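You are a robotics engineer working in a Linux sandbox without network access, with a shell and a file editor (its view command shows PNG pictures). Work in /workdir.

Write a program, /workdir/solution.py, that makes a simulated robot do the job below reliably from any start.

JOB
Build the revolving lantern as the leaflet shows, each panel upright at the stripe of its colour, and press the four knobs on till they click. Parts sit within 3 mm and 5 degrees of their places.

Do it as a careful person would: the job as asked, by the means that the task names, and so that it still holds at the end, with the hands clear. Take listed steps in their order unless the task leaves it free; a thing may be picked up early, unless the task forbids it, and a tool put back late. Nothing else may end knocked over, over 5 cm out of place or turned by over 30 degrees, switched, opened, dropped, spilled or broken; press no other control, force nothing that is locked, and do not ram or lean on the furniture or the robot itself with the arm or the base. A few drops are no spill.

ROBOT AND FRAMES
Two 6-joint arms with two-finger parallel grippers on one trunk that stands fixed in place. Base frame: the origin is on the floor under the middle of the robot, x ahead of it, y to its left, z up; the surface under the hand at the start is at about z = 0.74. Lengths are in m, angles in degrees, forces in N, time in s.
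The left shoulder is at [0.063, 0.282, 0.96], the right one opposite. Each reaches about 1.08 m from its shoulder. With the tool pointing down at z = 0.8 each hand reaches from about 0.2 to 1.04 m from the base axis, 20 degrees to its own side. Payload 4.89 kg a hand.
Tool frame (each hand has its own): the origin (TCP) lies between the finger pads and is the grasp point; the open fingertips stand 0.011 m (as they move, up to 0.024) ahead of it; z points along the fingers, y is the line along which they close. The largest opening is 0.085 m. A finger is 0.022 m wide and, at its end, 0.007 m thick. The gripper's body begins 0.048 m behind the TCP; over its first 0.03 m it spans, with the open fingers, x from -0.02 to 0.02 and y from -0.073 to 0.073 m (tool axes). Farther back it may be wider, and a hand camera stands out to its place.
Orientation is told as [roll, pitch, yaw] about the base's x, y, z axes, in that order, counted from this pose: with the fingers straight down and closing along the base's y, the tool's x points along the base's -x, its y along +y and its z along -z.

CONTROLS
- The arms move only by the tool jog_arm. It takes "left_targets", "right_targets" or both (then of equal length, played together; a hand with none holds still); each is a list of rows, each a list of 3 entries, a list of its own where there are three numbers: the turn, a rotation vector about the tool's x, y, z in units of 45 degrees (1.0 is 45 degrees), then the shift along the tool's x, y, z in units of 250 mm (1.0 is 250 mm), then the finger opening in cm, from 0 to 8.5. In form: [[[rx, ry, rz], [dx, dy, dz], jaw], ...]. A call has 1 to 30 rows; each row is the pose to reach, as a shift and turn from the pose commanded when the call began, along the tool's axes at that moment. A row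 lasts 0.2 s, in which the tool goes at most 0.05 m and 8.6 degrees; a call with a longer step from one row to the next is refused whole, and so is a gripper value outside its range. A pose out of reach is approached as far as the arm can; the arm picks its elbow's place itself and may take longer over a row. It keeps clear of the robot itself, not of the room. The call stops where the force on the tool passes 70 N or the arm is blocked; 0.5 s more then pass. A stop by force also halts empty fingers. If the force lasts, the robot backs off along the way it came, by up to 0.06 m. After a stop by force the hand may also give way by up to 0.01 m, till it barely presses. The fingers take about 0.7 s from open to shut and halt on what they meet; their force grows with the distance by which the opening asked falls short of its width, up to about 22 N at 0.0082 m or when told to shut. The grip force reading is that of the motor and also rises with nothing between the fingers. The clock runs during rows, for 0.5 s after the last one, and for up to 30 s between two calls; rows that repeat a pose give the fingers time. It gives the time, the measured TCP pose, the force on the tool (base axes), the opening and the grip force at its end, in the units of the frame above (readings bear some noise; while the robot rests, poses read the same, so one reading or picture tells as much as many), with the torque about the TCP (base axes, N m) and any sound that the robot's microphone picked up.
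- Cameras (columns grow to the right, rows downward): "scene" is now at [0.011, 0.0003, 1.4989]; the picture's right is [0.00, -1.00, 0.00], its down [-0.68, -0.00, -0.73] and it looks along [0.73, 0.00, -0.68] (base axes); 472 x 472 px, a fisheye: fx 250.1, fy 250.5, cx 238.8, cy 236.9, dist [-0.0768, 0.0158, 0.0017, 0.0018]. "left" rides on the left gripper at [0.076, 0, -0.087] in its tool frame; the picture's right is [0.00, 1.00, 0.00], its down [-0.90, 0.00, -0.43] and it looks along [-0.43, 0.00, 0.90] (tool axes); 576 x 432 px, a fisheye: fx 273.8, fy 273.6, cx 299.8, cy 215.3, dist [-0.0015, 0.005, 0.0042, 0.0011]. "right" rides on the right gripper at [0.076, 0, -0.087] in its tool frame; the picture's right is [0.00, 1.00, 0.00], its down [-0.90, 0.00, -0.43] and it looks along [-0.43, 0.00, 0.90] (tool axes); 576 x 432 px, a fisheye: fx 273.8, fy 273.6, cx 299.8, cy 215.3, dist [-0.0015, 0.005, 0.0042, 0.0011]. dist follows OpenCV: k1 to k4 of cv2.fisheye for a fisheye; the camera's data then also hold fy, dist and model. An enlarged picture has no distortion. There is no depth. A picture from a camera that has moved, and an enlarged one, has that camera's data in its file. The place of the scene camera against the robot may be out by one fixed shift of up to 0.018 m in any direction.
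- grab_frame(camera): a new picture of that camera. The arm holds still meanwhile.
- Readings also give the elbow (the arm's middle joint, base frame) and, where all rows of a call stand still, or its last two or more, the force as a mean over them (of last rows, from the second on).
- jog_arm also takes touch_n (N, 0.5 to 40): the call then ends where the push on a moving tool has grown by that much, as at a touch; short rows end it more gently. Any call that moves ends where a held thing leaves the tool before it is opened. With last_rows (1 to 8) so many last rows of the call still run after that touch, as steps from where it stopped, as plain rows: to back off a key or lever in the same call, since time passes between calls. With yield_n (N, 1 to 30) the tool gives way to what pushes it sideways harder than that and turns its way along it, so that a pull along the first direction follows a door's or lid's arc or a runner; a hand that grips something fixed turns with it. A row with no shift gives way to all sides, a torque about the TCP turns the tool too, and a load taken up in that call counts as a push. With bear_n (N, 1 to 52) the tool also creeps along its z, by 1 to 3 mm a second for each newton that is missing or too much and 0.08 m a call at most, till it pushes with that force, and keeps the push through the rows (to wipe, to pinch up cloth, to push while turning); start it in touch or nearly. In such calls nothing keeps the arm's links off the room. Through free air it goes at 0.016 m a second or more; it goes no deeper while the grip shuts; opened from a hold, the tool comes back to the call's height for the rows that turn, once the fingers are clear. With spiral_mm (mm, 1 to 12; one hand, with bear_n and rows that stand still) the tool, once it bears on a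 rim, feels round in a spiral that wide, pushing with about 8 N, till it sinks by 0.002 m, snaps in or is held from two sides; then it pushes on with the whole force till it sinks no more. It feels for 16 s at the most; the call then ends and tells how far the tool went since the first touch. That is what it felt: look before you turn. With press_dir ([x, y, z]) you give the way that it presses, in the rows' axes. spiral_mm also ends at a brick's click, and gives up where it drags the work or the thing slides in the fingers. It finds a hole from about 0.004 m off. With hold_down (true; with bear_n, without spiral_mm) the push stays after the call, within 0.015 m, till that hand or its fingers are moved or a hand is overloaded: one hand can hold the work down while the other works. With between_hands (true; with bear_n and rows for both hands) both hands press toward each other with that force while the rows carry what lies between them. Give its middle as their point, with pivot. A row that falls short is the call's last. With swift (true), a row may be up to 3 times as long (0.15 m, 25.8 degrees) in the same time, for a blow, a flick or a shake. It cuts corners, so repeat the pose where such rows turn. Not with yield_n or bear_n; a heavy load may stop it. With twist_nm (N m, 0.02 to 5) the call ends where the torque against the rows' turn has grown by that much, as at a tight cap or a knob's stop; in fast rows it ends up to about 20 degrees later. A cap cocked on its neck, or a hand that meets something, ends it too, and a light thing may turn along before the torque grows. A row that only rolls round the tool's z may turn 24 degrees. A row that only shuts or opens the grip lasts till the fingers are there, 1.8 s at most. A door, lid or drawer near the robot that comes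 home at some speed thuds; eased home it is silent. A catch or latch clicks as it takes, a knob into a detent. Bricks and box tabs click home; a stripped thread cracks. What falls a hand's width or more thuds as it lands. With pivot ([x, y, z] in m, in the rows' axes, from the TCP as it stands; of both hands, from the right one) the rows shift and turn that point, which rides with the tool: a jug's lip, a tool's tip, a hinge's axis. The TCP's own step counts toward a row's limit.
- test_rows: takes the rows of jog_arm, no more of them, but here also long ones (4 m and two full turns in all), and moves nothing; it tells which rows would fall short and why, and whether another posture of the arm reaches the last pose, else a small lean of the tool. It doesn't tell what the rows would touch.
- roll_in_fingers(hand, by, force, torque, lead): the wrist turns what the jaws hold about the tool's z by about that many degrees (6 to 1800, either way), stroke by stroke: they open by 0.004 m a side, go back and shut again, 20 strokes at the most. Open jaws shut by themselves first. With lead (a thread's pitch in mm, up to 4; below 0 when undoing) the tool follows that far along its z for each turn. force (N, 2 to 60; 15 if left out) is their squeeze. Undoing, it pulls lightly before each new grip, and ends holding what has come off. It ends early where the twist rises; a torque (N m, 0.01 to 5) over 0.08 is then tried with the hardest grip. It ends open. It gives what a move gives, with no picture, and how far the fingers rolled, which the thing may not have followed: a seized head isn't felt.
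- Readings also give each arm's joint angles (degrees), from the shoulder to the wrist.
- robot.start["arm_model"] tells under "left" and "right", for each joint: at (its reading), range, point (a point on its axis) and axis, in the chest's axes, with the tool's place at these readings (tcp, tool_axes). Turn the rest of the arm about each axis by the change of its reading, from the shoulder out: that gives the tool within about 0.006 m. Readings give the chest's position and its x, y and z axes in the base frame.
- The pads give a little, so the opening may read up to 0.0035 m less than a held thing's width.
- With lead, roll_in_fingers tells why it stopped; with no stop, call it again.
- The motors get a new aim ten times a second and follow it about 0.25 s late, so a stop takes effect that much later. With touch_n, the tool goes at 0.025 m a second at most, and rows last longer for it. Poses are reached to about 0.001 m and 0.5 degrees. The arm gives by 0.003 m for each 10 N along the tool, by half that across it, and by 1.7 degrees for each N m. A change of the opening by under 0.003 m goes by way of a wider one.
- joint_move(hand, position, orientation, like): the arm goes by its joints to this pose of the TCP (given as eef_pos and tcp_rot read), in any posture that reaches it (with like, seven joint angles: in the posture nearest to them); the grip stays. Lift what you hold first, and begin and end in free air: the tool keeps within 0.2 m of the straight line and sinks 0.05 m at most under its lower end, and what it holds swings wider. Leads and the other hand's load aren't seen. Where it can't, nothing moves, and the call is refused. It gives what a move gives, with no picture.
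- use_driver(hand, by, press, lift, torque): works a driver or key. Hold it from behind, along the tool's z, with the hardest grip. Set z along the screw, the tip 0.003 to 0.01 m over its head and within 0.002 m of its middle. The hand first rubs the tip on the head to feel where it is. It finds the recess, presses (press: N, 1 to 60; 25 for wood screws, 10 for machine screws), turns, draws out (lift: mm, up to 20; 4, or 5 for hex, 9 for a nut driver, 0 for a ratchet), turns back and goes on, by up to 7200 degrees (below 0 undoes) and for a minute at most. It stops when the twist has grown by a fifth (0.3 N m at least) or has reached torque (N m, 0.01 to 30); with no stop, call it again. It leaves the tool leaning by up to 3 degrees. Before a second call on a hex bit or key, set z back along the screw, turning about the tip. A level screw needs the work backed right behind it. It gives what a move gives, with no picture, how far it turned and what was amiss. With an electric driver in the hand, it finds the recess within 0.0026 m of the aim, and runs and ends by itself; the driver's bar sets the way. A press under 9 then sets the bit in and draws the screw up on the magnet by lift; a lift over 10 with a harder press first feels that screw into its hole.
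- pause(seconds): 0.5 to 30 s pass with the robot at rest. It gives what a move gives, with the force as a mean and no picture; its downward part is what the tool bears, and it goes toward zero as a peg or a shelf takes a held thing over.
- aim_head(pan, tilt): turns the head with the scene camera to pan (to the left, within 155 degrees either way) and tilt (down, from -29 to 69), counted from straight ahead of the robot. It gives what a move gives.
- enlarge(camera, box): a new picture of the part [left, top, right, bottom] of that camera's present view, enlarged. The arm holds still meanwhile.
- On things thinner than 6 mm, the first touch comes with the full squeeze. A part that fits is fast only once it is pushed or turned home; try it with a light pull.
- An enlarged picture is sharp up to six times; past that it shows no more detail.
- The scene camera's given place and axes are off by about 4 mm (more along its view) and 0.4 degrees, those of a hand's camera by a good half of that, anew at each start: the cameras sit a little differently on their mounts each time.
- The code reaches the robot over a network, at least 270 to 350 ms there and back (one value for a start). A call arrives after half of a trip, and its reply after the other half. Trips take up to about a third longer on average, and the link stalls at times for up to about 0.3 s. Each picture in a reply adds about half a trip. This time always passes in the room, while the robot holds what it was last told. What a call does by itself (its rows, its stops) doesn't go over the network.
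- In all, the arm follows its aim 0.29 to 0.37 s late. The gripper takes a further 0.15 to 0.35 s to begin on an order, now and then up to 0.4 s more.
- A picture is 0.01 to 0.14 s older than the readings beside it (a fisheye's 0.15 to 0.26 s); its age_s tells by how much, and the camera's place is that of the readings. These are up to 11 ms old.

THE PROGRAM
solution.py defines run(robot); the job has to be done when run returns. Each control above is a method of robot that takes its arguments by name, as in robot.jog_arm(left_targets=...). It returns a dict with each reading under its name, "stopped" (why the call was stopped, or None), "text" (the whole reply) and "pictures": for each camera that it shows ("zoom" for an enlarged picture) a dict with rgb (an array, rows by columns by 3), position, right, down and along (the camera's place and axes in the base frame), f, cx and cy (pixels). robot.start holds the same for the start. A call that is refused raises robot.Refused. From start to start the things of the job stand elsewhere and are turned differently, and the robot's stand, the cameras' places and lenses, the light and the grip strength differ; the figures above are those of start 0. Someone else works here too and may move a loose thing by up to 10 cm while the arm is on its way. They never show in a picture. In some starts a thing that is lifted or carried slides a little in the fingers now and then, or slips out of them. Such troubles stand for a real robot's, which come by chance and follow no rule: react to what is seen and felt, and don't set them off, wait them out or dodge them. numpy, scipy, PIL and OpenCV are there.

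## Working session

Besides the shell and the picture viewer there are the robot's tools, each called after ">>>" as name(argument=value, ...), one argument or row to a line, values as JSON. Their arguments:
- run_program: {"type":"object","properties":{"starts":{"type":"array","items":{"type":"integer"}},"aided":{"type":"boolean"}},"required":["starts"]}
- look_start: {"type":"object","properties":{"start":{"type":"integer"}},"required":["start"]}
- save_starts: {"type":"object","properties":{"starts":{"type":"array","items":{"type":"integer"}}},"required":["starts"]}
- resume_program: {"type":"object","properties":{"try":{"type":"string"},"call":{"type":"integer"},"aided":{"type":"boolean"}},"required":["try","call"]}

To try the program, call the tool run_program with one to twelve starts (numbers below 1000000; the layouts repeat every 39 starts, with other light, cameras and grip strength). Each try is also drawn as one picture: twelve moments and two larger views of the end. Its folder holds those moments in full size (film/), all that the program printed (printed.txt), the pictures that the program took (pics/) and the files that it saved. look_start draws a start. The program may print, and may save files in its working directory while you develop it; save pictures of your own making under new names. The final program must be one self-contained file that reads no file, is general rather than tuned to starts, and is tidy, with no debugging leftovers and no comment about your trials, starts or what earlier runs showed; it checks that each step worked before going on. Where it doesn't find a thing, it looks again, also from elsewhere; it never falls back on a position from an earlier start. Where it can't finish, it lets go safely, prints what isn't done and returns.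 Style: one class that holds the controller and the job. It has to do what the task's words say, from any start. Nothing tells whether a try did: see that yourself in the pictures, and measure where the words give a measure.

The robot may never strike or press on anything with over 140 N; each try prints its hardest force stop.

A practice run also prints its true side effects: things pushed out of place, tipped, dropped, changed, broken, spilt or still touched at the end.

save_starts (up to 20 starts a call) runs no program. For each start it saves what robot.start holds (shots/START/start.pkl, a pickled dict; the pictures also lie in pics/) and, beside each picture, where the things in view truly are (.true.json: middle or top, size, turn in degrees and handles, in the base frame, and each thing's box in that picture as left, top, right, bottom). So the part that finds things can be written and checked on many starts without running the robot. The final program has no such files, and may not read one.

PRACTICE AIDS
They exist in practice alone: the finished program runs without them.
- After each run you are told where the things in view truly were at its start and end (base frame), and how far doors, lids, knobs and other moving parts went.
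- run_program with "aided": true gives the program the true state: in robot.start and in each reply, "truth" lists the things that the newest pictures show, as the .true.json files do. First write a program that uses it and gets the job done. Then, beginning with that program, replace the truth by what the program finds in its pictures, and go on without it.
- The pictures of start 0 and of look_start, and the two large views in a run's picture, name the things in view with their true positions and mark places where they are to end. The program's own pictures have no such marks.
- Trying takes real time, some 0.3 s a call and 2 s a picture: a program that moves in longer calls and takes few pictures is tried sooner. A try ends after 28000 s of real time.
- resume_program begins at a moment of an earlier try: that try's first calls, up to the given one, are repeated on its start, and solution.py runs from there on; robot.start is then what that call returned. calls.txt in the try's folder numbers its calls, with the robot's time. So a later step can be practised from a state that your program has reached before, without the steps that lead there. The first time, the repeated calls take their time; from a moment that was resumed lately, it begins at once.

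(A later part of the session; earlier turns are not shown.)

```bash
cd /workdir && cat src/a_geom.py src/b_shapes.py
```

```text
"""Builds the revolving lantern with a two-armed robot.

The hand cameras are first calibrated on the lantern's floor. Then each part is found by its
colour, measured by fitting its edges, picked up, measured again in the hand, put in by touch and
checked in its place. Lengths are in metres and angles in degrees; the tables of shapes are in
millimetres. A pose is a 4 x 4 matrix.
"""
from itertools import permutations, product
from types import SimpleNamespace as Record

import cv2
import numpy as np
from scipy.optimize import least_squares
from scipy.sparse.csgraph import dijkstra
from scipy.spatial.distance import cdist
from scipy.spatial.transform import Rotation

MM = 0.001
X, Y, Z = np.eye(3)
HANDS = ("left", "right")
OTHER = {"left": "right", "right": "left"}
SIDE = {"left": 1, "right": -1}


# ---------------------------------------------------------------------------------------- poses

def pose_at(position=(0, 0, 0), yaw=0.0, pitch=0.0, roll=0.0):
    pose = np.eye(4)
    pose[:3, :3] = Rotation.from_euler("xyz", [roll, pitch, yaw], degrees=True).as_matrix()
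    pose[:3, 3] = position
    return pose


def tool_at(position, yaw=0.0, pitch=0.0, roll=0.0):
    """The tool's pose for angles as the robot tells them: all zero is fingers down."""
    return pose_at(position, yaw, pitch, roll) @ np.diag([-1.0, 1.0, -1.0, 1.0])


def tool_angles(pose):
    """Yaw, pitch and roll of a tool's pose."""
    return Rotation.from_matrix(pose[:3, :3] * [-1, 1, -1]).as_euler("xyz", degrees=True)[::-1]


def nudge(step):
    """The pose for a shift and a rotation vector in radians; also for a stack of them."""
    step = np.asarray(step, float)
    pose = np.zeros(step.shape[:-1] + (4, 4))
    pose[..., :3, :3] = Rotation.from_rotvec(step[..., 3:]).as_matrix()
    pose[..., :3, 3] = step[..., :3]
    pose[..., 3, 3] = 1
    return pose


def shifted(pose, shift):
    moved = pose.copy()
    moved[:3, 3] += shift
    return moved


def backed(pose, length):
    """A tool's pose, drawn back along its fingers."""
    return shifted(pose, -length * pose[:3, 2])


def between(first, second, share):
    turn = Rotation.from_matrix(first[:3, :3].T @ second[:3, :3]).as_rotvec()
    return shifted(first @ nudge([0, 0, 0, *share * turn]), share * (second - first)[:3, 3])


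def inverse(pose):
    return np.linalg.inv(pose)


def carry(pose, points):
    """Points of a frame, told in the frame in which its pose is given."""
    return np.asarray(points) @ pose[:3, :3].T + pose[:3, 3]


def unit(vectors):
    return vectors / np.maximum(np.linalg.norm(vectors, axis=-1, keepdims=True), 1e-12)


def wrap(angle, period=360.0):
    return (angle + period / 2) % period - period / 2


def yaw_of(pose):
    return np.degrees(np.arctan2(pose[1, 0], pose[0, 0]))


def lean_of(pose):
    return np.degrees(np.arccos(np.clip(pose[2, 2], -1, 1)))


def turn_between(first, second):
    return np.degrees(Rotation.from_matrix(first[:3, :3].T @ second[:3, :3]).magnitude())


def gap_between(first, second):
    return np.linalg.norm(first[:3, 3] - second[:3, 3])


# --------------------------------------------------------------------------------------- solids
# A solid is a box, or a cylinder along its z, given by its pose and its half sizes.

def block(x, y, z, is_round=False):
    """A solid from its three ranges in millimetres; a single number n stands for (-n, n)."""
    low, high = np.array([(-r, r) if np.isscalar(r) else r for r in (x, y, z)], float).T * MM
    return Record(pose=pose_at((low + high) / 2), half=abs(high - low) / 2, is_round=is_round)


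def rod(radius, z):
    return block(radius, radius, z, is_round=True)


def placed(pose, solids):
    return [Record(pose=pose @ s.pose, half=s.half, is_round=s.is_round) for s in solids]


def skeleton(solids, spacing=0.008):
    """Points along the edges of solids."""
    points = [np.zeros((0, 3))]
    for solid in solids:
        ticks = [np.linspace(-h, h, int(2 * h / spacing) + 2) for h in solid.half]
        if solid.is_round:
            angles = np.linspace(0, 2 * np.pi, 4 + int(4 * solid.half[0] / spacing), False)
            own = [(solid.half[0] * np.cos(a), solid.half[0] * np.sin(a), z)
                   for k, a in enumerate(angles)
                   for z in (ticks[2][[0, -1]] if k % 3 else ticks[2])]
        else:
            ends = [t[[0, -1]] for t in ticks]
            own = [p for k in range(3) for p in product(*ends[:k], ticks[k], *ends[k + 1:])]
        points.append(carry(solid.pose, own))
    return np.concatenate(points)


def distance(points, solids):
    """For each point the distance to the nearest solid; below zero inside one."""
    nearest = np.full(len(points), np.inf)
    for solid in solids:
        local = (points - solid.pose[:3, 3]) @ solid.pose[:3, :3]
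        out = abs(local) - solid.half
        if solid.is_round:
            out[:, 0] = np.hypot(local[:, 0], local[:, 1]) - solid.half[0]
            out[:, 1] = -np.inf
        outside = np.sqrt((np.maximum(out, 0) ** 2).sum(1))
        nearest = np.minimum(nearest, outside + np.minimum(out.max(1), 0))
    return nearest


def clearance(points, solids, enough=0.06):
    """The least distance between points and solids, counted up to what is enough."""
    sizes = np.linalg.norm([solid.half for solid in solids], axis=1)
    bounds = cdist([solid.pose[:3, 3] for solid in solids], points) - sizes[:, None]
    for k in np.argsort(bounds.min(1)):
        near = bounds[k] < enough
        if not near.any():
            break
        enough = min(enough, distance(points[near], solids[k:k + 1]).min())
    return enough


def hidden(points, eye, solids, margin=0.0):
    """Which points lie behind a solid, grown by the margin, as seen from the eye."""
    behind = np.zeros(len(points), bool)
    for solid in solids:
        start = (eye - solid.pose[:3, 3]) @ solid.pose[:3, :3]
        ray = (points - eye) @ solid.pose[:3, :3] + 1e-12
        half = solid.half + margin
        near, far = (-half - start) / ray, (half - start) / ray
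        enter, leave = np.minimum(near, far).max(1), np.maximum(near, far).min(1)
        if solid.is_round:
            square = (ray[:, :2] ** 2).sum(1)
            middle = -(ray[:, :2] @ start[:2]) / square
            chord = middle ** 2 - (start[:2] @ start[:2] - half[0] ** 2) / square
            chord = np.sqrt(np.maximum(chord, 0))
            enter, leave = np.maximum(enter, middle - chord), np.minimum(leave, middle + chord)
        behind |= (enter < leave) & (enter < 1) & (enter > 0)
    return behind


# ---------------------------------------------------------------------------------------- robot

UPPER_ARM, FOREARM, WRIST_OFFSET, WRIST_LINK, TOOL_LENGTH = 0.425, 0.392, 0.134, 0.1, 0.242
WIDE_OPEN = 0.085
CAMERA_MOUNT = np.array([[0, -0.9028, -0.43, 0.076], [1, 0, 0, 0],
                         [0, -0.43, 0.9028, -0.087], [0, 0, 0, 1]])


def fingertip(opening):
    """How far the fingertips stand ahead of the TCP."""
    swing = (opening / 2 - 0.0055) / 0.0573
    return 0.0243 - 0.0573 * (1 - np.sqrt(1 - swing ** 2))


def gripper_solids(opening):
    """The gripper with its camera in the tool's frame; the first two solids are the pads."""
    half, tip = opening / 2 / MM, fingertip(opening) / MM
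    finger = [(11, 0, 8, tip - 38, tip), (10, 8, 15, tip - 42, tip - 6),
              (14, 1, 33, tip - 58, tip - 38), (18, 1, 45 - half / 4, tip - 72, tip - 52)]
    solids = [block(x, (side * (half + inner), side * (half + outer)), (back, front))
              for x, inner, outer, back, front in finger for side in (1, -1)]
    return solids + [block(20, 65 + half / 4, (-95, -47)), rod(39, (-290, -93)),
                     block((62, 100), 16, (-116, -78)), block((35, 70), 6, (-125, -98)),
                     block((-55, -28), 17, (-121, -78))]


def arm_posture(shoulder, side, pose):
    """How an arm with its elbow up holds the tool at a pose, or None if it cannot.

    Gives the arm's heading, the wrist's turn, the reach that is left and the line of the links.
    """
    wrist = pose[:3, 3] - TOOL_LENGTH * pose[:3, 2]
    out = (wrist - shoulder)[:2]
    if np.hypot(*out) < 0.28:
        return None
    heading = np.arctan2(out[1], out[0]) + side * np.arcsin(WRIST_OFFSET / np.hypot(*out))
    ahead = np.array([np.cos(heading), np.sin(heading), 0])
    across = np.array([ahead[1], -ahead[0], 0])
    link = np.cross(across, pose[:3, 2])
    if np.linalg.norm(link) < 0.35:
        return None
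    link, inward = unit(link), side * across
    forearm_end = wrist - WRIST_LINK * link - WRIST_OFFSET * inward
    span = np.linalg.norm(forearm_end - shoulder)
    turn = np.degrees(np.arctan2(-pose[:3, 1] @ link, -pose[:3, 0] @ link))
    if span > UPPER_ARM + FOREARM - 0.003 or abs(turn) > 170:
        return None
    line = (forearm_end - shoulder) / span
    along = (UPPER_ARM ** 2 - FOREARM ** 2 + span ** 2) / (2 * span)
    elbow = shoulder + along * line + np.sqrt(UPPER_ARM ** 2 - along ** 2) * np.cross(across, line)
    links = [shoulder + WRIST_OFFSET * inward, elbow + WRIST_OFFSET * inward, elbow, forearm_end,
             forearm_end + WRIST_OFFSET * inward, wrist]
    return Record(heading=np.degrees(heading), turn=turn, reach_left=UPPER_ARM + FOREARM - span,
                  links=np.concatenate([np.linspace(a, b, 6) for a, b in zip(links, links[1:])]))


# ---------------------------------------------------------------------------------------- edges
# An edge point is a row: place, direction, the normals of its two faces, and its sort.

CREASE, SMOOTH, MARK, WHITE_LINE = range(4)


def line(start, end, first, second, sort=CREASE):
    start, end = np.array(start, float) * MM, np.array(end, float) * MM
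    count = int(np.clip(np.linalg.norm(end - start) / 0.002, 3, 20))
    return [np.r_[start + (end - start) * t, unit(end - start), first, second, sort]
            for t in (np.arange(count) + 0.75) / (count + 0.5)]


def rectangle(x, y):
    """Its corners, anticlockwise; a single number n stands for the range (-n, n)."""
    (x0, x1), (y0, y1) = [(-r, r) if np.isscalar(r) else r for r in (x, y)]
    return [(x0, y0), (x1, y0), (x1, y1), (x0, y1)]


def quarter_turned(corners, quarters):
    return [tuple(carry(pose_at(yaw=90 * quarters), (x, y, 0))[:2]) for x, y in corners]


def sides(corners):
    return list(zip(corners, corners[1:] + corners[:1]))


def prism(corners, bottom, top):
    """The edges of an upright prism; its body lies to the left of the way round its corners."""
    walls = [unit(np.array([b[1] - a[1], a[0] - b[0], 0.0])) for a, b in sides(corners)]
    rows = []
    for k, (a, b) in enumerate(sides(corners)):
        rows += line((*a, bottom), (*a, top), walls[k - 1], walls[k])
        rows += line((*a, top), (*b, top), walls[k], Z)
        rows += line((*a, bottom), (*b, bottom), walls[k], -Z)
    return rows


def marking(corners, height, sort=MARK):
    """An outline on a level face; a white line has its white to the left of the way round."""
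    return [row for a, b in sides(corners) for row in line((*a, height), (*b, height), Z, Z, sort)]


def ring(radius, height, middle=(0, 0), below=(0, 1), above=(0, 1), sort=MARK):
    """A level circle; the normals of its faces are given as (outward, upward)."""
    rows = []
    for angle in np.linspace(0, 2 * np.pi, int(np.clip(4 * radius, 12, 72)), False):
        out = np.array([np.cos(angle), np.sin(angle), 0])
        rows.append(np.r_[(radius * out + (*middle, height)) * MM, np.cross(Z, out),
                          below[0] * out + below[1] * Z, above[0] * out + above[1] * Z, sort])
    return rows


def slopes(profile):
    """The normals, as (outward, upward), along a profile of (radius, height) from the bottom."""
    return [unit(np.array([b[1] - a[1], a[0] - b[0]], float)) for a, b in zip(profile, profile[1:])]


def rims(profile):
    normals = slopes(profile)
    return [row for corner, below, above in zip(profile[1:], normals, normals[1:])
            for row in ring(*corner, (0, 0), below, above, SMOOTH if below @ above > 0.6 else CREASE)]


def flanks(profile, eye):
    """The straight pieces of a turned body's outline, as seen from the eye."""
    rows = []
    for (a, b), (out, up) in zip(zip(profile, profile[1:]), slopes(profile)):
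        cosine = (a[0] * MM * out - up * (eye[2] - a[1] * MM)) / (out * np.hypot(*eye[:2]) + 1e-9)
        for side in (1, -1) if abs(cosine) < 1 else ():
            angle = np.arctan2(eye[1], eye[0]) + side * np.arccos(cosine)
            ray = np.array([np.cos(angle), np.sin(angle), 0])
            normal, toward = out * ray + up * Z, 0.05 * unit(eye)
            rows += line(a[0] * ray + a[1] * Z, b[0] * ray + b[1] * Z,
                         normal + toward, normal - toward, SMOOTH)
    return rows


# --------------------------------------------------------------------------------------- shapes
# Each shape stands on its z = 0. Probes are places (x, y, z) with the colour that shows there.

FLOOR_TOP, CORNER, TENON, POST_TOP, PIN_TOP = 30, 65, 20, 151, 170
CANDLE_HOLE = (0, -23)
STRIPES = ("green", "blue", "red", "yellow")
CORNERS = rectangle(CORNER, CORNER)
POST_SLOTS = (-78, -26, 26, 78)
PANEL_SLOTS = (-63, -21, 21, 63)


def shape(solids, edges=(), profiles=(), probes=(), period=None):
    """A turned shape has no period; another looks the same after a turn by its period."""
    edges = list(edges) + [row for profile in profiles for row in rims(profile)]
    points = skeleton(solids)
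    return Record(solids=solids, edges=np.array(edges), profiles=profiles, probes=probes,
                  colours={probe[3] for probe in probes}, period=period, skeleton=points,
                  middle=points.mean(0) * Z)


def probes(colour, height, places):
    return [(x, y, height, colour) for x, y in places]


def around(radius, count=8):
    return [(radius * np.cos(a), radius * np.sin(a)) for a in np.linspace(0, 2 * np.pi, count, False)]


def floor_shape():
    edges = prism(rectangle(90, 90), 0, FLOOR_TOP) + ring(13.3, FLOOR_TOP, CANDLE_HOLE)
    marks = probes("red", FLOOR_TOP, rectangle(45, 45) + rectangle(80, 80))
    for k, colour in enumerate(STRIPES):
        socket = rectangle(*[(CORNER - 6.7, CORNER + 6.7)] * 2)
        edges += marking(quarter_turned(socket, k), FLOOR_TOP)
        edges += marking(quarter_turned(rectangle((72, 87), 50), k), FLOOR_TOP, WHITE_LINE)
        edges += marking(quarter_turned(rectangle((74, 85), 48)[::-1], k), FLOOR_TOP, WHITE_LINE)
        marks += probes(colour, FLOOR_TOP, quarter_turned([(79.5, y) for y in (-42, -20, 20, 42)], k))
    return shape([block(90, 90, (0, FLOOR_TOP)), rod(1.6, (FLOOR_TOP, 137))], edges,
                 probes=marks, period=360)


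def post_shape():
    """The grooves face +x and +y."""
    section = [(-9, -9), (9, -9), (9, -2.8), (3, -2.8), (3, 2.8), (9, 2.8), (9, 9), (2.8, 9),
               (2.8, 3), (-2.8, 3), (-2.8, 9), (-9, 9)]
    return shape([block(9, 9, (TENON, POST_TOP)), block(6, 6, (0, TENON)),
                  rod(2.7, (POST_TOP, PIN_TOP))],
                 prism(section, TENON, POST_TOP) + prism(rectangle(5.8, 5.8), 0, TENON),
                 [[(2.7, POST_TOP), (2.7, PIN_TOP - 3.5), (1.2, PIN_TOP), (0, PIN_TOP)]], period=360)


def frame_shape():
    edges = prism(rectangle(79, 79), 0, 9) + prism(rectangle(51, 51)[::-1], 0, 9)
    edges += [row for corner in CORNERS for row in ring(3.8, 9, corner)]
    bars = [block((51, 79), 79, (0, 9)), block((-79, -51), 79, (0, 9)),
            block(51, (51, 79), (0, 9)), block(51, (-79, -51), (0, 9))]
    marks = []
    for k in range(4):
        marks += probes("red", 9, quarter_turned([(56, 0), (74, 0), (65, 35), (65, -35), (74, 74)], k))
        marks += probes("table", 0, quarter_turned([(35, 35), (92, 45), (92, -45)], k))
    return shape(bars, edges, probes=marks, period=90)


def holder_shape(x, y, height, marks):
    """A wooden block with bare table round it."""
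    marks = marks + probes("wood", height, rectangle(x - 5, y - 5) + [(0, y - 5), (0, 5 - y)])
    marks += probes("table", 0, rectangle(x + 14, y + 14))
    return shape([block(x, y, (0, height))], prism(rectangle(x, y), 0, height),
                 probes=marks, period=180)


KNOB_PROFILE = [(0, 0), (9.2, 0), (9.5, 3), (9.5, 10), (7.4, 16), (3.4, 20), (0, 24)]
SHAPES = {
    "floor": floor_shape(),
    "post": post_shape(),
    "frame": frame_shape(),
    "panel": shape([block(2, 61, (0, 130))], prism(rectangle(2, 61), 0, 130), period=180),
    "candle": shape([rod(12, (0, 38))],
                    profiles=[[(0, 0), (12, 0), (12, 38), (0, 38)], [(0.5, 38), (0.5, 45)]],
                    probes=probes("wax", 20, around(5, 4)) + probes("wax", 38, around(7, 6))
                    + probes("bare", 19, around(28))),
    "drum": shape([rod(41.5, (0, 70)), rod(7, (70, 89))],
                  profiles=[[(0, 0), (41.5, 0), (41.5, 70), (0, 70)], [(7, 72), (7, 89), (0, 89)]],
                  probes=probes("yellow", 68, around(18, 7) + around(30, 11))
                  + probes("other", 68, around(50))),
    "knob": shape([rod(9.4, (0, 12)), rod(5, (12, 21))], profiles=[KNOB_PROFILE],
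                  probes=probes("yellow", 10, around(4, 4)) + probes("table", 0, around(27))),
    "post block": holder_shape(30, 105, 30, probes(
        "wood", 30, product((-22, 22), (-52, 0, 52))) + probes(
        "table", 0, product((-44, 44), (-52, 0, 52)))),
    "rack": holder_shape(85, 75, 26, probes(
        "paint", 134, product(PANEL_SLOTS, (-50, 0, 50))) + probes(
        "wood", 26, product((-42, 42), (-69, 69)))),
}
```

```bash
cd /workdir && cat src/c_vision.py
```

```text
# --------------------------------------------------------------------------------------- vision
# A shot is an undistorted picture with its camera's pose, and the solids that may hide things.

def project(shot, points):
    local = (points - shot.pose[:3, 3]) @ shot.pose[:3, :3]
    return shot.centre + shot.focal * local[..., :2] / np.maximum(local[..., 2:], 0.01)


def sample(image, pixels):
    """An image's values at an array of (column, row); zero outside it."""
    flat = pixels.reshape(len(pixels), -1, 2).astype(np.float32)
    return cv2.remap(image, flat, None, cv2.INTER_LINEAR).reshape(pixels.shape[:-1] + image.shape[2:])


def in_view(shot, pixels, border=5):
    return ((pixels > border) & (pixels < np.array(shot.size) - border)).all(-1)


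def colour_maps(image, table):
    """How well each pixel shows each colour, given the colour in which the table appears."""
    balanced = cv2.GaussianBlur(image, (0, 0), 0.7) / np.float32(table)
    hue, saturation, value = cv2.split(cv2.cvtColor(balanced, cv2.COLOR_RGB2HSV))

    def ramp(values, low, high):
        return np.clip((values - low) / (high - low), 0, 1)

    def tint(middle, width, least):
        return (ramp(abs(wrap(hue - middle)), width + 4, width - 2) * ramp(value, 0.08, 0.16)
                * ramp(saturation, least - 0.1, least + 0.05))

    maps = {"red": tint(358, 14, 0.3), "wood": tint(26, 8, 0.45), "yellow": tint(46, 8, 0.5),
            "green": tint(135, 30, 0.35), "blue": tint(220, 20, 0.35),
            "table": ramp(saturation, 0.22, 0.12) * ramp(value, 0.4, 0.6)}
    maps["paint"] = np.max([maps[colour] for colour in STRIPES], axis=0)
    maps["tan"] = tint(38, 8, 0.4)
    maps["other"] = 1 - maps["yellow"]
    nearby = cv2.blur(balanced * maps["table"][..., None], (45, 45))
    contrast = balanced * cv2.blur(maps["table"], (45, 45))[..., None] / (nearby + 1e-4)
    warm = ramp(contrast[..., 0] - contrast[..., 2], 0.03, 0.07)
    maps["wax"] = (np.maximum(warm, ramp(contrast.mean(2), 1.05, 1.11))
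                   * ramp(saturation, 0.33, 0.25) * ramp(value, 0.5, 0.65))
    maps["bare"] = maps["table"] * (1 - maps["wax"])
    return maps


def search_table(form, shots, height, count):
    """The best few places on the table for a shape by its colours, as (score, pose)."""
    cell = 0.003
    xs, ys = np.arange(0.45, 1.25, cell), np.arange(-0.85, 0.85, cell)
    grid = np.stack(np.meshgrid(xs, ys, [height], indexing="ij"), -1)[:, :, 0]
    layers = {}
    for z, colour in {probe[2:] for probe in form.probes}:
        total, views = np.zeros(grid.shape[:2], np.float32), 0.3
        for shot in shots:
            pixels = project(shot, grid + z * MM * Z)
            seen = sample(shot.open, pixels)
            total, views = total + seen * sample(shot.colours[colour], pixels), views + seen
        layers[z, colour] = np.pad(total / np.maximum(views - 0.3, 0.5), 50)
    colours = [probe[3] for probe in form.probes]
    best, best_yaw = np.zeros(grid.shape[:2]), np.zeros(grid.shape[:2])
    for yaw in np.arange(0, form.period or 1, 4):
        sums = dict.fromkeys(colours, 0)
        for x, y, z, colour in form.probes:
            row, column = 50 + np.rint(carry(pose_at(yaw=yaw), (x, y, 0))[:2] * MM / cell).astype(int)
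            sums[colour] = sums[colour] + layers[z, colour][row:row + len(xs), column:column + len(ys)]
        score = np.prod([sums[c] / colours.count(c) for c in sums], axis=0) ** (1 / len(sums))
        best_yaw[score > best] = yaw
        best = np.maximum(best, score)
    best = cv2.GaussianBlur(best, (0, 0), 0.8)
    found = []
    for _ in range(count):
        peak = np.unravel_index(best.argmax(), best.shape)
        found.append((best[peak], pose_at(grid[peak], wrap(best_yaw[peak], form.period or 360))))
        best[np.linalg.norm(grid - grid[peak], axis=-1) < form.skeleton[:, :2].max() + 0.008] = 0
    return found


def search_space(form, shots, signs, start, height, count):
    """The best few poses, of any lean, for a shape that has fallen from a pose toward the table.

    Each shot has a map of signs: above zero where it shows the shape, below where it cannot be.
    """
    random = np.random.default_rng(0)
    points = 0.93 * random.permutation(form.skeleton - form.middle)[:48]
    spots = random.uniform((-0.2, -0.2, 0), (0.2, 0.2, 0.12), (20000, 3)) + (*start[:2, 3], height)
    poses = nudge(np.c_[spots, random.normal(0, (0.8, 0.8, 0.3), spots.shape)])[:, None]
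    poses = poses @ pose_at(yaw=yaw_of(start))
    for size in np.geomspace(0.04, 0.001, 28):
        placings = points @ poses[..., :3, :3].swapaxes(-1, -2) + poses[..., None, :3, 3]
        scores = np.mean([sample(cv2.GaussianBlur(sign, (0, 0), 2 * size * shot.focal), project(
            shot, placings)).mean(-1) for shot, sign in zip(shots, signs)], axis=0)
        scores -= 20 * np.maximum(height - placings[..., 2].min(-1), 0)
        scores -= 0.3 * np.maximum(1.2 - (poses[..., :3, :3] * start[:3, :3]).sum((-1, -2)), 0)
        order = np.argsort(-scores.max(1))[:150]
        best = poses[order, scores[order].argmax(1)]
        steps = random.normal(0, 0.6 * size, (len(best), 24, 6)) / np.repeat([1, points.max()], 3)
        steps[:, 0] = 0
        poses = best[:, None] @ nudge(steps.reshape(-1, 6)).reshape(len(best), -1, 4, 4)
    found = []
    for pose in best @ pose_at(-form.middle):
        if all(gap_between(pose, other) > 0.012 for other in found):
            found.append(pose)
    return found[:count]


def colour_share(form, pose, shots, colour):
    """How much of a shape's outline shows a colour, where the shots should see it."""
    points, shown = carry(pose, form.middle + 0.93 * (form.skeleton - form.middle)), []
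    for shot in shots:
        pixels = project(shot, points)
        seen = in_view(shot, pixels) & ~hidden(points, shot.pose[:3, 3], shot.blockers, 0.001)
        shown += list(sample(shot.colours[colour], pixels)[seen])
    return sum(shown) / (len(shown) + 10)


def visible_edges(form, pose, shot):
    """The edge points of a shape that a shot should show, with whether each is a bold edge."""
    eye = carry(inverse(pose), shot.pose[:3, 3])
    rows = np.array([*form.edges, *(row for p in form.profiles for row in flanks(p, eye))])
    points, first, second, sort = rows[:, :3], rows[:, 6:9], rows[:, 9:12], rows[:, 12]
    toward = unit(eye - points)
    facing = ((first * toward).sum(1) > 0).astype(int) + ((second * toward).sum(1) > 0)
    keep = (facing == 1) | ((facing == 2) & (sort != SMOOTH))
    keep &= ~hidden(points + 0.0004 * (first + second), eye, form.solids)
    keep &= in_view(shot, project(shot, carry(pose, points)))
    keep &= abs((rows[:, 3:6] * toward).sum(1)) < 0.985
    keep[keep] = ~hidden(carry(pose, points[keep]), shot.pose[:3, 3], shot.blockers, 0.0005)
    return rows[keep], ((facing == 1) | (sort >= MARK))[keep]


def edge_pixels(shot, pose, rows):
    """Where edge points fall in a shot, and the edges' normals there."""
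    pixels = project(shot, carry(pose, rows[:, :3]))
    along = unit(project(shot, carry(pose, rows[:, :3] + 1e-4 * rows[:, 3:6])) - pixels)
    return pixels, np.stack([along[:, 1], -along[:, 0]], 1)


def edge_motion(shot, pose, rows, pivot):
    """How many pixels edge points move across their edges for each nudge about the pivot."""
    pixels, normals = edge_pixels(shot, pose, rows)
    moves = pivot @ nudge(1e-5 * np.eye(6)) @ inverse(pivot) @ pose
    return np.stack([((project(shot, carry(move, rows[:, :3])) - pixels) * normals).sum(1)
                     for move in moves], 1) / 1e-5


def find_edges(shot, pose, rows, reach):
    """For each edge point the way to the likeliest edge across it, in pixels, and its weight."""
    pixels, normals = edge_pixels(shot, pose, rows)
    steps = np.arange(-reach - 1, reach + 1.01, 0.5)
    places = pixels[:, None] + steps[:, None] * normals[:, None]
    by_column, by_row = sample(shot.slopes[0], places), sample(shot.slopes[1], places)
    across = by_column * normals[:, None, :1] + by_row * normals[:, None, 1:]
    along = by_row * normals[:, None, :1] - by_column * normals[:, None, 1:]
    strength = np.linalg.norm(across, axis=2)
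    white = rows[:, 12] == WHITE_LINE
    strength[white] = np.maximum(across[white].sum(2), 0)
    middle, before, after = strength[:, 1:-1], strength[:, :-2], strength[:, 2:]
    is_peak = (middle >= before) & (middle > after)
    is_peak &= middle > 2 * np.linalg.norm(along[:, 1:-1], axis=2)
    merit = is_peak * np.sqrt(middle) * np.exp(-0.5 * (steps[1:-1] / reach) ** 2)
    pick = np.arange(len(rows)), merit.argmax(1)
    middle, before, after = middle[pick], before[pick], after[pick]
    offset = steps[1:-1][pick[1]] + 0.25 * (before - after) / (before - 2 * middle + after - 1e-6)
    weight = is_peak[pick] * np.clip((middle - 1.2) / 3, 0, 1)
    return np.where(weight > 0, offset, 0), weight


def search_edges(form, pose, shots, spread, pivot):
    """Poses within twice the spread at which the shape's bold edges fall best on the pictures'."""
    views = []
    for shot in shots:
        rows, bold = visible_edges(form, pose, shot)
        if bold.sum() > 5:
            views.append((shot, rows[bold][::bold.sum() // 120 + 1]))
    if not views:
        return []
    motion = np.concatenate([edge_motion(shot, pose, rows, pivot) for shot, rows in views])
    speed = np.sqrt((motion ** 2).mean(0)) * 1.4 + 1e-6
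    step = 1.5
    while np.prod(2 * np.rint(2 * spread * speed / step) + 1) > 5000:
        step *= 1.3
    ticks = [np.arange(-n, n + 1) * step for n in np.rint(2 * spread * speed / step)]
    trials = np.array(list(product(*ticks))) / speed
    while True:
        moves = pivot @ nudge(trials) @ inverse(pivot) @ pose
        score = 0
        for shot, rows in views:
            normals = edge_pixels(shot, pose, rows)[1]
            doubled = np.stack([normals[:, 0] ** 2 - normals[:, 1] ** 2, 2 * normals.prod(1)], 1)
            points = rows[:, :3] @ moves[:, :3, :3].transpose(0, 2, 1) + moves[:, None, :3, 3]
            field = cv2.GaussianBlur(shot.field, (0, 0), 0.5 * step)
            score = score + (sample(field, project(shot, points)) * doubled).sum((1, 2))
        score = score * np.exp(-0.015 * ((trials / (spread + 1e-9)) ** 2).sum(1))
        chosen = []
        for k in np.argsort(-score)[:400]:
            if all(abs((trials[k] - trials[j]) * speed).max() > 1.5 * step for j in chosen):
                chosen.append(k)
                if len(chosen) == 6:
                    break
        if step < 2.5:
            return list(moves[chosen[:3]])
        step /= 2
        ticks = [(-step, 0, step) if wide else (0,) for wide in 2 * spread * speed > step]
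        trials = (trials[chosen, None] + np.array(list(product(*ticks))) / speed).reshape(-1, 6)


def refine_edges(form, pose, guess, shots, spread, pivot):
    """Pulls a shape's edges onto the pictures'; gives the pose and the share of edges that fit."""
    free = spread > 0
    for reach in (4, 3, 2, 2, 1.5):
        motions, offsets, weights, counted = [], [], [], []
        for shot in shots:
            rows, bold = visible_edges(form, pose, shot)
            if bold.sum() > 5:
                offset, weight = find_edges(shot, pose, rows, reach)
                motions.append(edge_motion(shot, pose, rows, pivot)[:, free])
                offsets.append(offset)
                weights.append(weight * np.where(bold, 1, 0.3 * (reach < 3)))
                counted.append(bold)
        if not motions:
            return Record(pose=pose, match=0.0)
        motion, offset, weight, bold = map(np.concatenate, (motions, offsets, weights, counted))
        moved = inverse(pivot) @ pose @ inverse(guess) @ pivot
        moved = np.r_[moved[:3, 3], Rotation.from_matrix(moved[:3, :3]).as_rotvec()][free]
        step = np.zeros(6)
        for _ in range(5):
            trust = 0.5 * weight / (1 + ((offset - motion @ step[free]) / (0.35 * reach)) ** 2)
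            step[free] = np.linalg.solve(
                motion.T @ (motion * trust[:, None]) + np.diag(spread[free] ** -2.0),
                motion.T @ (offset * trust) - moved / spread[free] ** 2)
        pose = pivot @ nudge(step) @ inverse(pivot) @ pose
    return Record(pose=pose, match=np.minimum(3 * weight[bold], 1).sum() / max(bold.sum(), 25))


def fit_shape(form, guess, shots, spread, pivot=None):
    """A shape's pose in the shots near a guess, and the share of its edges that were found.

    The spread is the guess's doubt along and about the axes of the pivot, in mm and degrees.
    """
    pivot = guess if pivot is None else pivot
    spread = np.r_[np.array(spread[:3]) * MM, np.radians(spread[3:])]
    starts = [guess] + search_edges(form, guess, shots, spread, pivot)
    return best_of(refine_edges(form, start, guess, shots, spread, pivot) for start in starts)


def best_of(fits):
    return max(fits, key=lambda fit: fit.match)


def make_shot(picture, tool, mount_error, hands):
    """A shot from an enlarged picture, with the images that the edge searches work on."""
    given = pose_at(picture["position"])
    axes = np.array([picture["right"], picture["down"], picture["along"]]).T
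    given[:3, :3] = Rotation.from_matrix(axes).as_matrix()
    image = np.asarray(picture["rgb"], np.float32)
    smooth = cv2.GaussianBlur(image, (0, 0), 0.9)
    slopes = [cv2.Scharr(smooth, -1, *order) / 32 for order in ((1, 0), (0, 1))]
    xx, yy, xy = [(slopes[a] * slopes[b]).sum(2) for a, b in ((0, 0), (1, 1), (0, 1))]
    return Record(pose=tool @ mount_error @ inverse(tool) @ given, tool=tool, focal=picture["f"],
                  centre=np.array([picture["cx"], picture["cy"]]), size=image.shape[1::-1],
                  image=image, slopes=slopes, hands=hands, blockers=hands,
                  field=np.dstack([xx - yy, 2 * xy]) / (xx + yy + 16)[..., None])


def uncovered(shot, solids, height):
    """A map of where a shot looks down to the table's height past the solids."""
    pixels = np.stack(np.meshgrid(*[np.arange(0, n, 4) + 1.5 for n in shot.size]), -1)
    rays = np.dstack([(pixels - shot.centre) / shot.focal, np.ones(pixels.shape[:2])])
    rays = rays @ shot.pose[:3, :3].T
    eye = shot.pose[:3, 3]
    ground = eye + rays * (height - eye[2]) / np.minimum(rays[..., 2:], -0.05)
    free = ~hidden(ground.reshape(-1, 3), eye, solids, 0.002).reshape(pixels.shape[:2])
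    return cv2.resize(free.astype(np.float32), shot.size)


def add_colours(shot, height):
    """Gives a shot of the table its colour maps, and a map of where no hand is in the way."""
    shot.open, image = uncovered(shot, shot.hands, height), shot.image
    pale = (shot.open > 0.5) & (image.min(2) > 0.72 * image.max(2)) & (image.max(2) > 70)
    shot.colours = colour_maps(image, np.median(image[pale], axis=0) if pale.any() else 200)


def solve_mounts(floor, views):
    """The floor's pose and each camera's error on its mount, from (hand, shot) views of the floor.

    Each view may be a little out of its given place; also gives by how much they mostly are.
    """
    marks = []
    for hand, shot in views:
        pose = fit_shape(SHAPES["floor"], floor, [shot], (4, 4, 4, 0.3, 0.3, 1.5)).pose
        rows = visible_edges(SHAPES["floor"], pose, shot)[0]
        rows = rows[rows[:, 12] == WHITE_LINE]
        pixels, normals = edge_pixels(shot, pose, rows)
        offset, weight = find_edges(shot, pose, rows, 1.5)
        marks.append((rows[:, :3], pixels + offset[:, None] * normals,
                      normals * ((weight > 0.5) & (abs(offset) < 0.8))[:, None]))
    doubt = np.r_[0.01, 0.01, 0.0005, 0.01, ([0.003] * 3 + [0.004] * 3) * 2, [0.0003] * 3 * len(views)]

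    def unpack(scaled):
        values = scaled * doubt
        errors = CAMERA_MOUNT @ nudge(values[4:16].reshape(2, 6)) @ inverse(CAMERA_MOUNT)
        return (floor @ nudge([*values[:3], 0, 0, values[3]]), dict(zip(HANDS, errors)),
                values[16:].reshape(-1, 3))

    def misfits(scaled):
        pose, errors, shifts = unpack(scaled)
        parts = [scaled]
        for (hand, shot), (points, pixels, normals), shift in zip(views, marks, shifts):
            seen = shot.tool @ inverse(shot.tool @ errors[hand]) @ shifted(pose, shift)
            parts.append(((project(shot, carry(seen, points)) - pixels) * normals).sum(1))
        return np.concatenate(parts)

    pose, errors, shifts = unpack(least_squares(misfits, np.zeros(len(doubt))).x)
    return pose, errors, np.percentile(abs(shifts).max(1), 80)
```

```bash
cd /workdir && cat src/d_parts.py
```

```text
# ------------------------------------------------------------------------------------- handling

TILTS = (0, -10, 10, -18, 18, -25, 25, -30, 30, -35, 35, -42, 42, -50, 50)
ANY_YAW, QUARTERS = range(0, 360, 20), range(0, 360, 90)
STAND_OFF, LIFT, RELEASE = 0.075, 0.07, 0.008
LINK_RADIUS, TALLEST = 0.055, 0.197
SMALL = ("knob", "candle")
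OWN_COLOUR = {"candle": "wax", "drum": "yellow", "post": "tan", "frame": "red", "knob": "yellow"}
ATTEMPTS = 5
NOWHERE = pose_at()

# Where the tool stands (x, y) for wide shots of the table, in a first round and in later ones.
OVERVIEW_SPOTS = (((0.76, 0.46), (0.74, 0.12)), ((0.7, 0.6), (0.8, 0.28), (0.64, 0.06)),
                  ((0.84, 0.5), (0.62, 0.32), (0.78, 0.04)))
# The tool's bearing, lean and spin, how far right and down the floor is in the picture, the range.
CALIBRATION_VIEWS = ((16, 35, 0, 0, 8, 0.44), (0, 12, 0, 0, -18, 0.26), (0, 20, 50, -20, 0, 0.26),
                     (0, 25, 115, 0, 12, 0.26), (0, 20, -50, 20, 5, 0.26),
                     (0, 25, -115, 0, -12, 0.26), (-25, 25, 0, 0, 5, 0.42))
SEARCH_VIEWS = ((0, 0, 0, 0, -10, 0.28), (40, 40, 0, 0, -10, 0.3), (-40, 40, 0, 0, -10, 0.3),
                (0, 55, 0, 0, -10, 0.3), (0, -10, 130, 0, -10, 0.3))


def handling(width, low, depth, yaws, spots=((0, 0),), margin=10, push=4, hover=22,
             tilts=TILTS, slid=False):
    """How a thing is held; lengths in millimetres.

    The fingers reach down to one of the heights low, and the spot lies the depth behind their
    tips. They come with the margin to either side. The thing is measured at the hover above its
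    place and put in with the push at most, or else it is only slid along the table.
    """
    grips = []
    for yaw, tilt, (along, across), height in product(yaws, tilts, spots, low):
        sine = np.sin(np.radians(tilt))
        tips = np.array([along - depth * sine, across, height + 11 * abs(sine)]) * MM
        grips.append(Record(pose=pose_at(yaw=yaw) @ backed(tool_at(tips, 0, tilt), fingertip(width * MM)),
                            yaw=yaw, style=(tilt, along, across, height),
                            effort=(tilt / 35) ** 2 + (height - low[0]) / 3))
    return Record(grips=grips, width=width * MM, opening=(width + 2 * margin) * MM, push=push,
                  hover=hover * MM, slid=slid)


PANEL_SPOTS = ((0, 0), (-15, 0), (15, 0))
HANDLING = {
    "candle": handling(24, [22], 8, ANY_YAW, push=6),
    "drum": handling(14, [73], 8, ANY_YAW, push=6),
    "post": handling(18, [116], 17, QUARTERS, margin=7, push=10, hover=40),
    "panel": handling(4, [100, 116], 15, (90, 270), PANEL_SPOTS, margin=7, push=6),
    "frame": handling(28, [2], 0, QUARTERS, ((0, -CORNER), (0, CORNER))),
    "knob": handling(19, [3], 8, ANY_YAW, push=8),
}
# A small part that lies on its side is set upright, or else first turned to lie another way.
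RIGHTING = {"knob": handling(19, [-4.5], 0, ANY_YAW, tilts=(-40, 50)),
            "candle": handling(24, [6], 2, ANY_YAW, tilts=(-40, 50))}
TURNING = {"knob": handling(19, [-4], 6, (0, 180), tilts=(-90, 90)),
           "candle": handling(24, [8], 7, (0, 180), tilts=(-90, 90))}
# The floor is drawn by its spindle and the rack by a panel; open fingers shove them back.
DRAWING = {"floor": handling(3.2, [FLOOR_TOP + 4], 10, ANY_YAW, slid=True),
           "rack": handling(4, [100], 15, (90, 270), PANEL_SPOTS, margin=7, slid=True)}
SHOVE_GAP = 12
SHOVING = {name: handling(60, [8], 0, (0,), ((-half - 11 - SHOVE_GAP, 0),), 0,
                          tilts=(-18, -25, -35), slid=True)
           for name, half in (("floor", 90), ("rack", 85))}


def hand_for(spot):
    return "left" if spot[1] > 0 else "right"


def lying(kind, spot, yaw):
    """The pose of a small part that lies on its side over a spot of the table, its top to a yaw."""
    form = SHAPES[kind]
    return pose_at(spot + form.solids[0].half[0] * Z, yaw, 90) @ pose_at(-form.middle)


def righting(thing):
    """The move that sets a thing upright in its holder."""
    middle = thing.pose @ pose_at(thing.sunk / 2 * Z)
    return pose_at(middle[:3, 3], yaw_of(middle)) @ inverse(middle) if thing.holder else np.eye(4)


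def place_in(holder, seat, entry=0.0, kind=None, **details):
    """A seat in a holder's frame, or on the table; a part meets it at the entry above the seat."""
    return Record(holder=holder, seat=seat, entry=entry, kind=kind,
                  play=0.002 if holder else 0.005, **details)


def lantern_place(title, kind, spot, height, entry, yaw=0, colour=None):
    return place_in("floor", pose_at(np.array([*spot, height]) * MM, yaw), entry * MM,
                    title=title, kind=kind, colour=colour)


CORNER_NAMES = ("red-yellow", "yellow-green", "green-blue", "blue-red")
FRAME_SEAT = FLOOR_TOP - TENON + POST_TOP
POST_PLACES = [lantern_place(f"{name} post", "post", CORNERS[k], FLOOR_TOP - TENON, TENON, 90 * k)
               for k, name in enumerate(CORNER_NAMES)]
PANEL_PLACES = [lantern_place(f"{colour} panel", "panel", quarter_turned([(CORNER, 0)], k)[0],
                              FLOOR_TOP, POST_TOP - TENON, 90 * k, colour)
                for k, colour in enumerate(STRIPES)]
KNOB_PLACES = [lantern_place(f"{name} knob", "knob", CORNERS[k], FRAME_SEAT + 10.5, 9)
               for k, name in enumerate(CORNER_NAMES)]
LEAFLET_STEPS = [lantern_place("candle", "candle", CANDLE_HOLE, FLOOR_TOP - 20, 20),
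                 lantern_place("drum", "drum", (0, 0), 61, 77),
                 *[POST_PLACES[k] for k in (2, 1, 3, 0)],
                 *[PANEL_PLACES[k] for k in (1, 0, 3, 2)],
                 lantern_place("frame", "frame", (0, 0), FRAME_SEAT, 20),
                 *[KNOB_PLACES[k] for k in (1, 2, 0, 3)]]
FARTHEST_PLACES = (PANEL_PLACES[0], POST_PLACES[2], PANEL_PLACES[3])

# How far a thing's pose is in doubt (mm along and degrees about its axes) where it stands, when
# it is looked at again, and in the hand (the tool's axes).
STANDING = {"post": (2, 2, 0, 0.5, 0.5, 3), "panel": (1, 2, 0, 0, 2, 1),
            "candle": (4, 4, 0, 0, 0, 0), "drum": (4, 4, 0, 0, 0, 0), "knob": (4, 4, 0, 0, 0, 0),
            "floor": (3, 3, 0, 0, 0, 1.5), "frame": (4, 4, 0, 0, 0, 2),
            "rack": (4, 4, 0, 0, 0, 2), "post block": (4, 4, 0, 0, 0, 2)}
SEATED = (1, 1, 2, 1.5, 1.5, 2)
DRAGGED = (5, 5, 0, 0, 0, 5)
IN_HAND = (4, 0.4, 4, 0.5, 4, 0.5)
SLID, SLIDES = (4, 0.4, 4, 0.5, 10, 0.5), (0, 10, 20, 30)
LYING = (0.5, 3, 3, 8, 8, 0)
FALLEN = (2, 2, 2, 2, 2, 2)
GOOD_MATCH, SURE_MATCH = 0.5, 0.75

# Sideways tries, in millimetres, for a part that lands on the rim of its place.
PECKS = [(0, 0)] * 3 + around(0.7, 4) + around(1.4, 7)
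```

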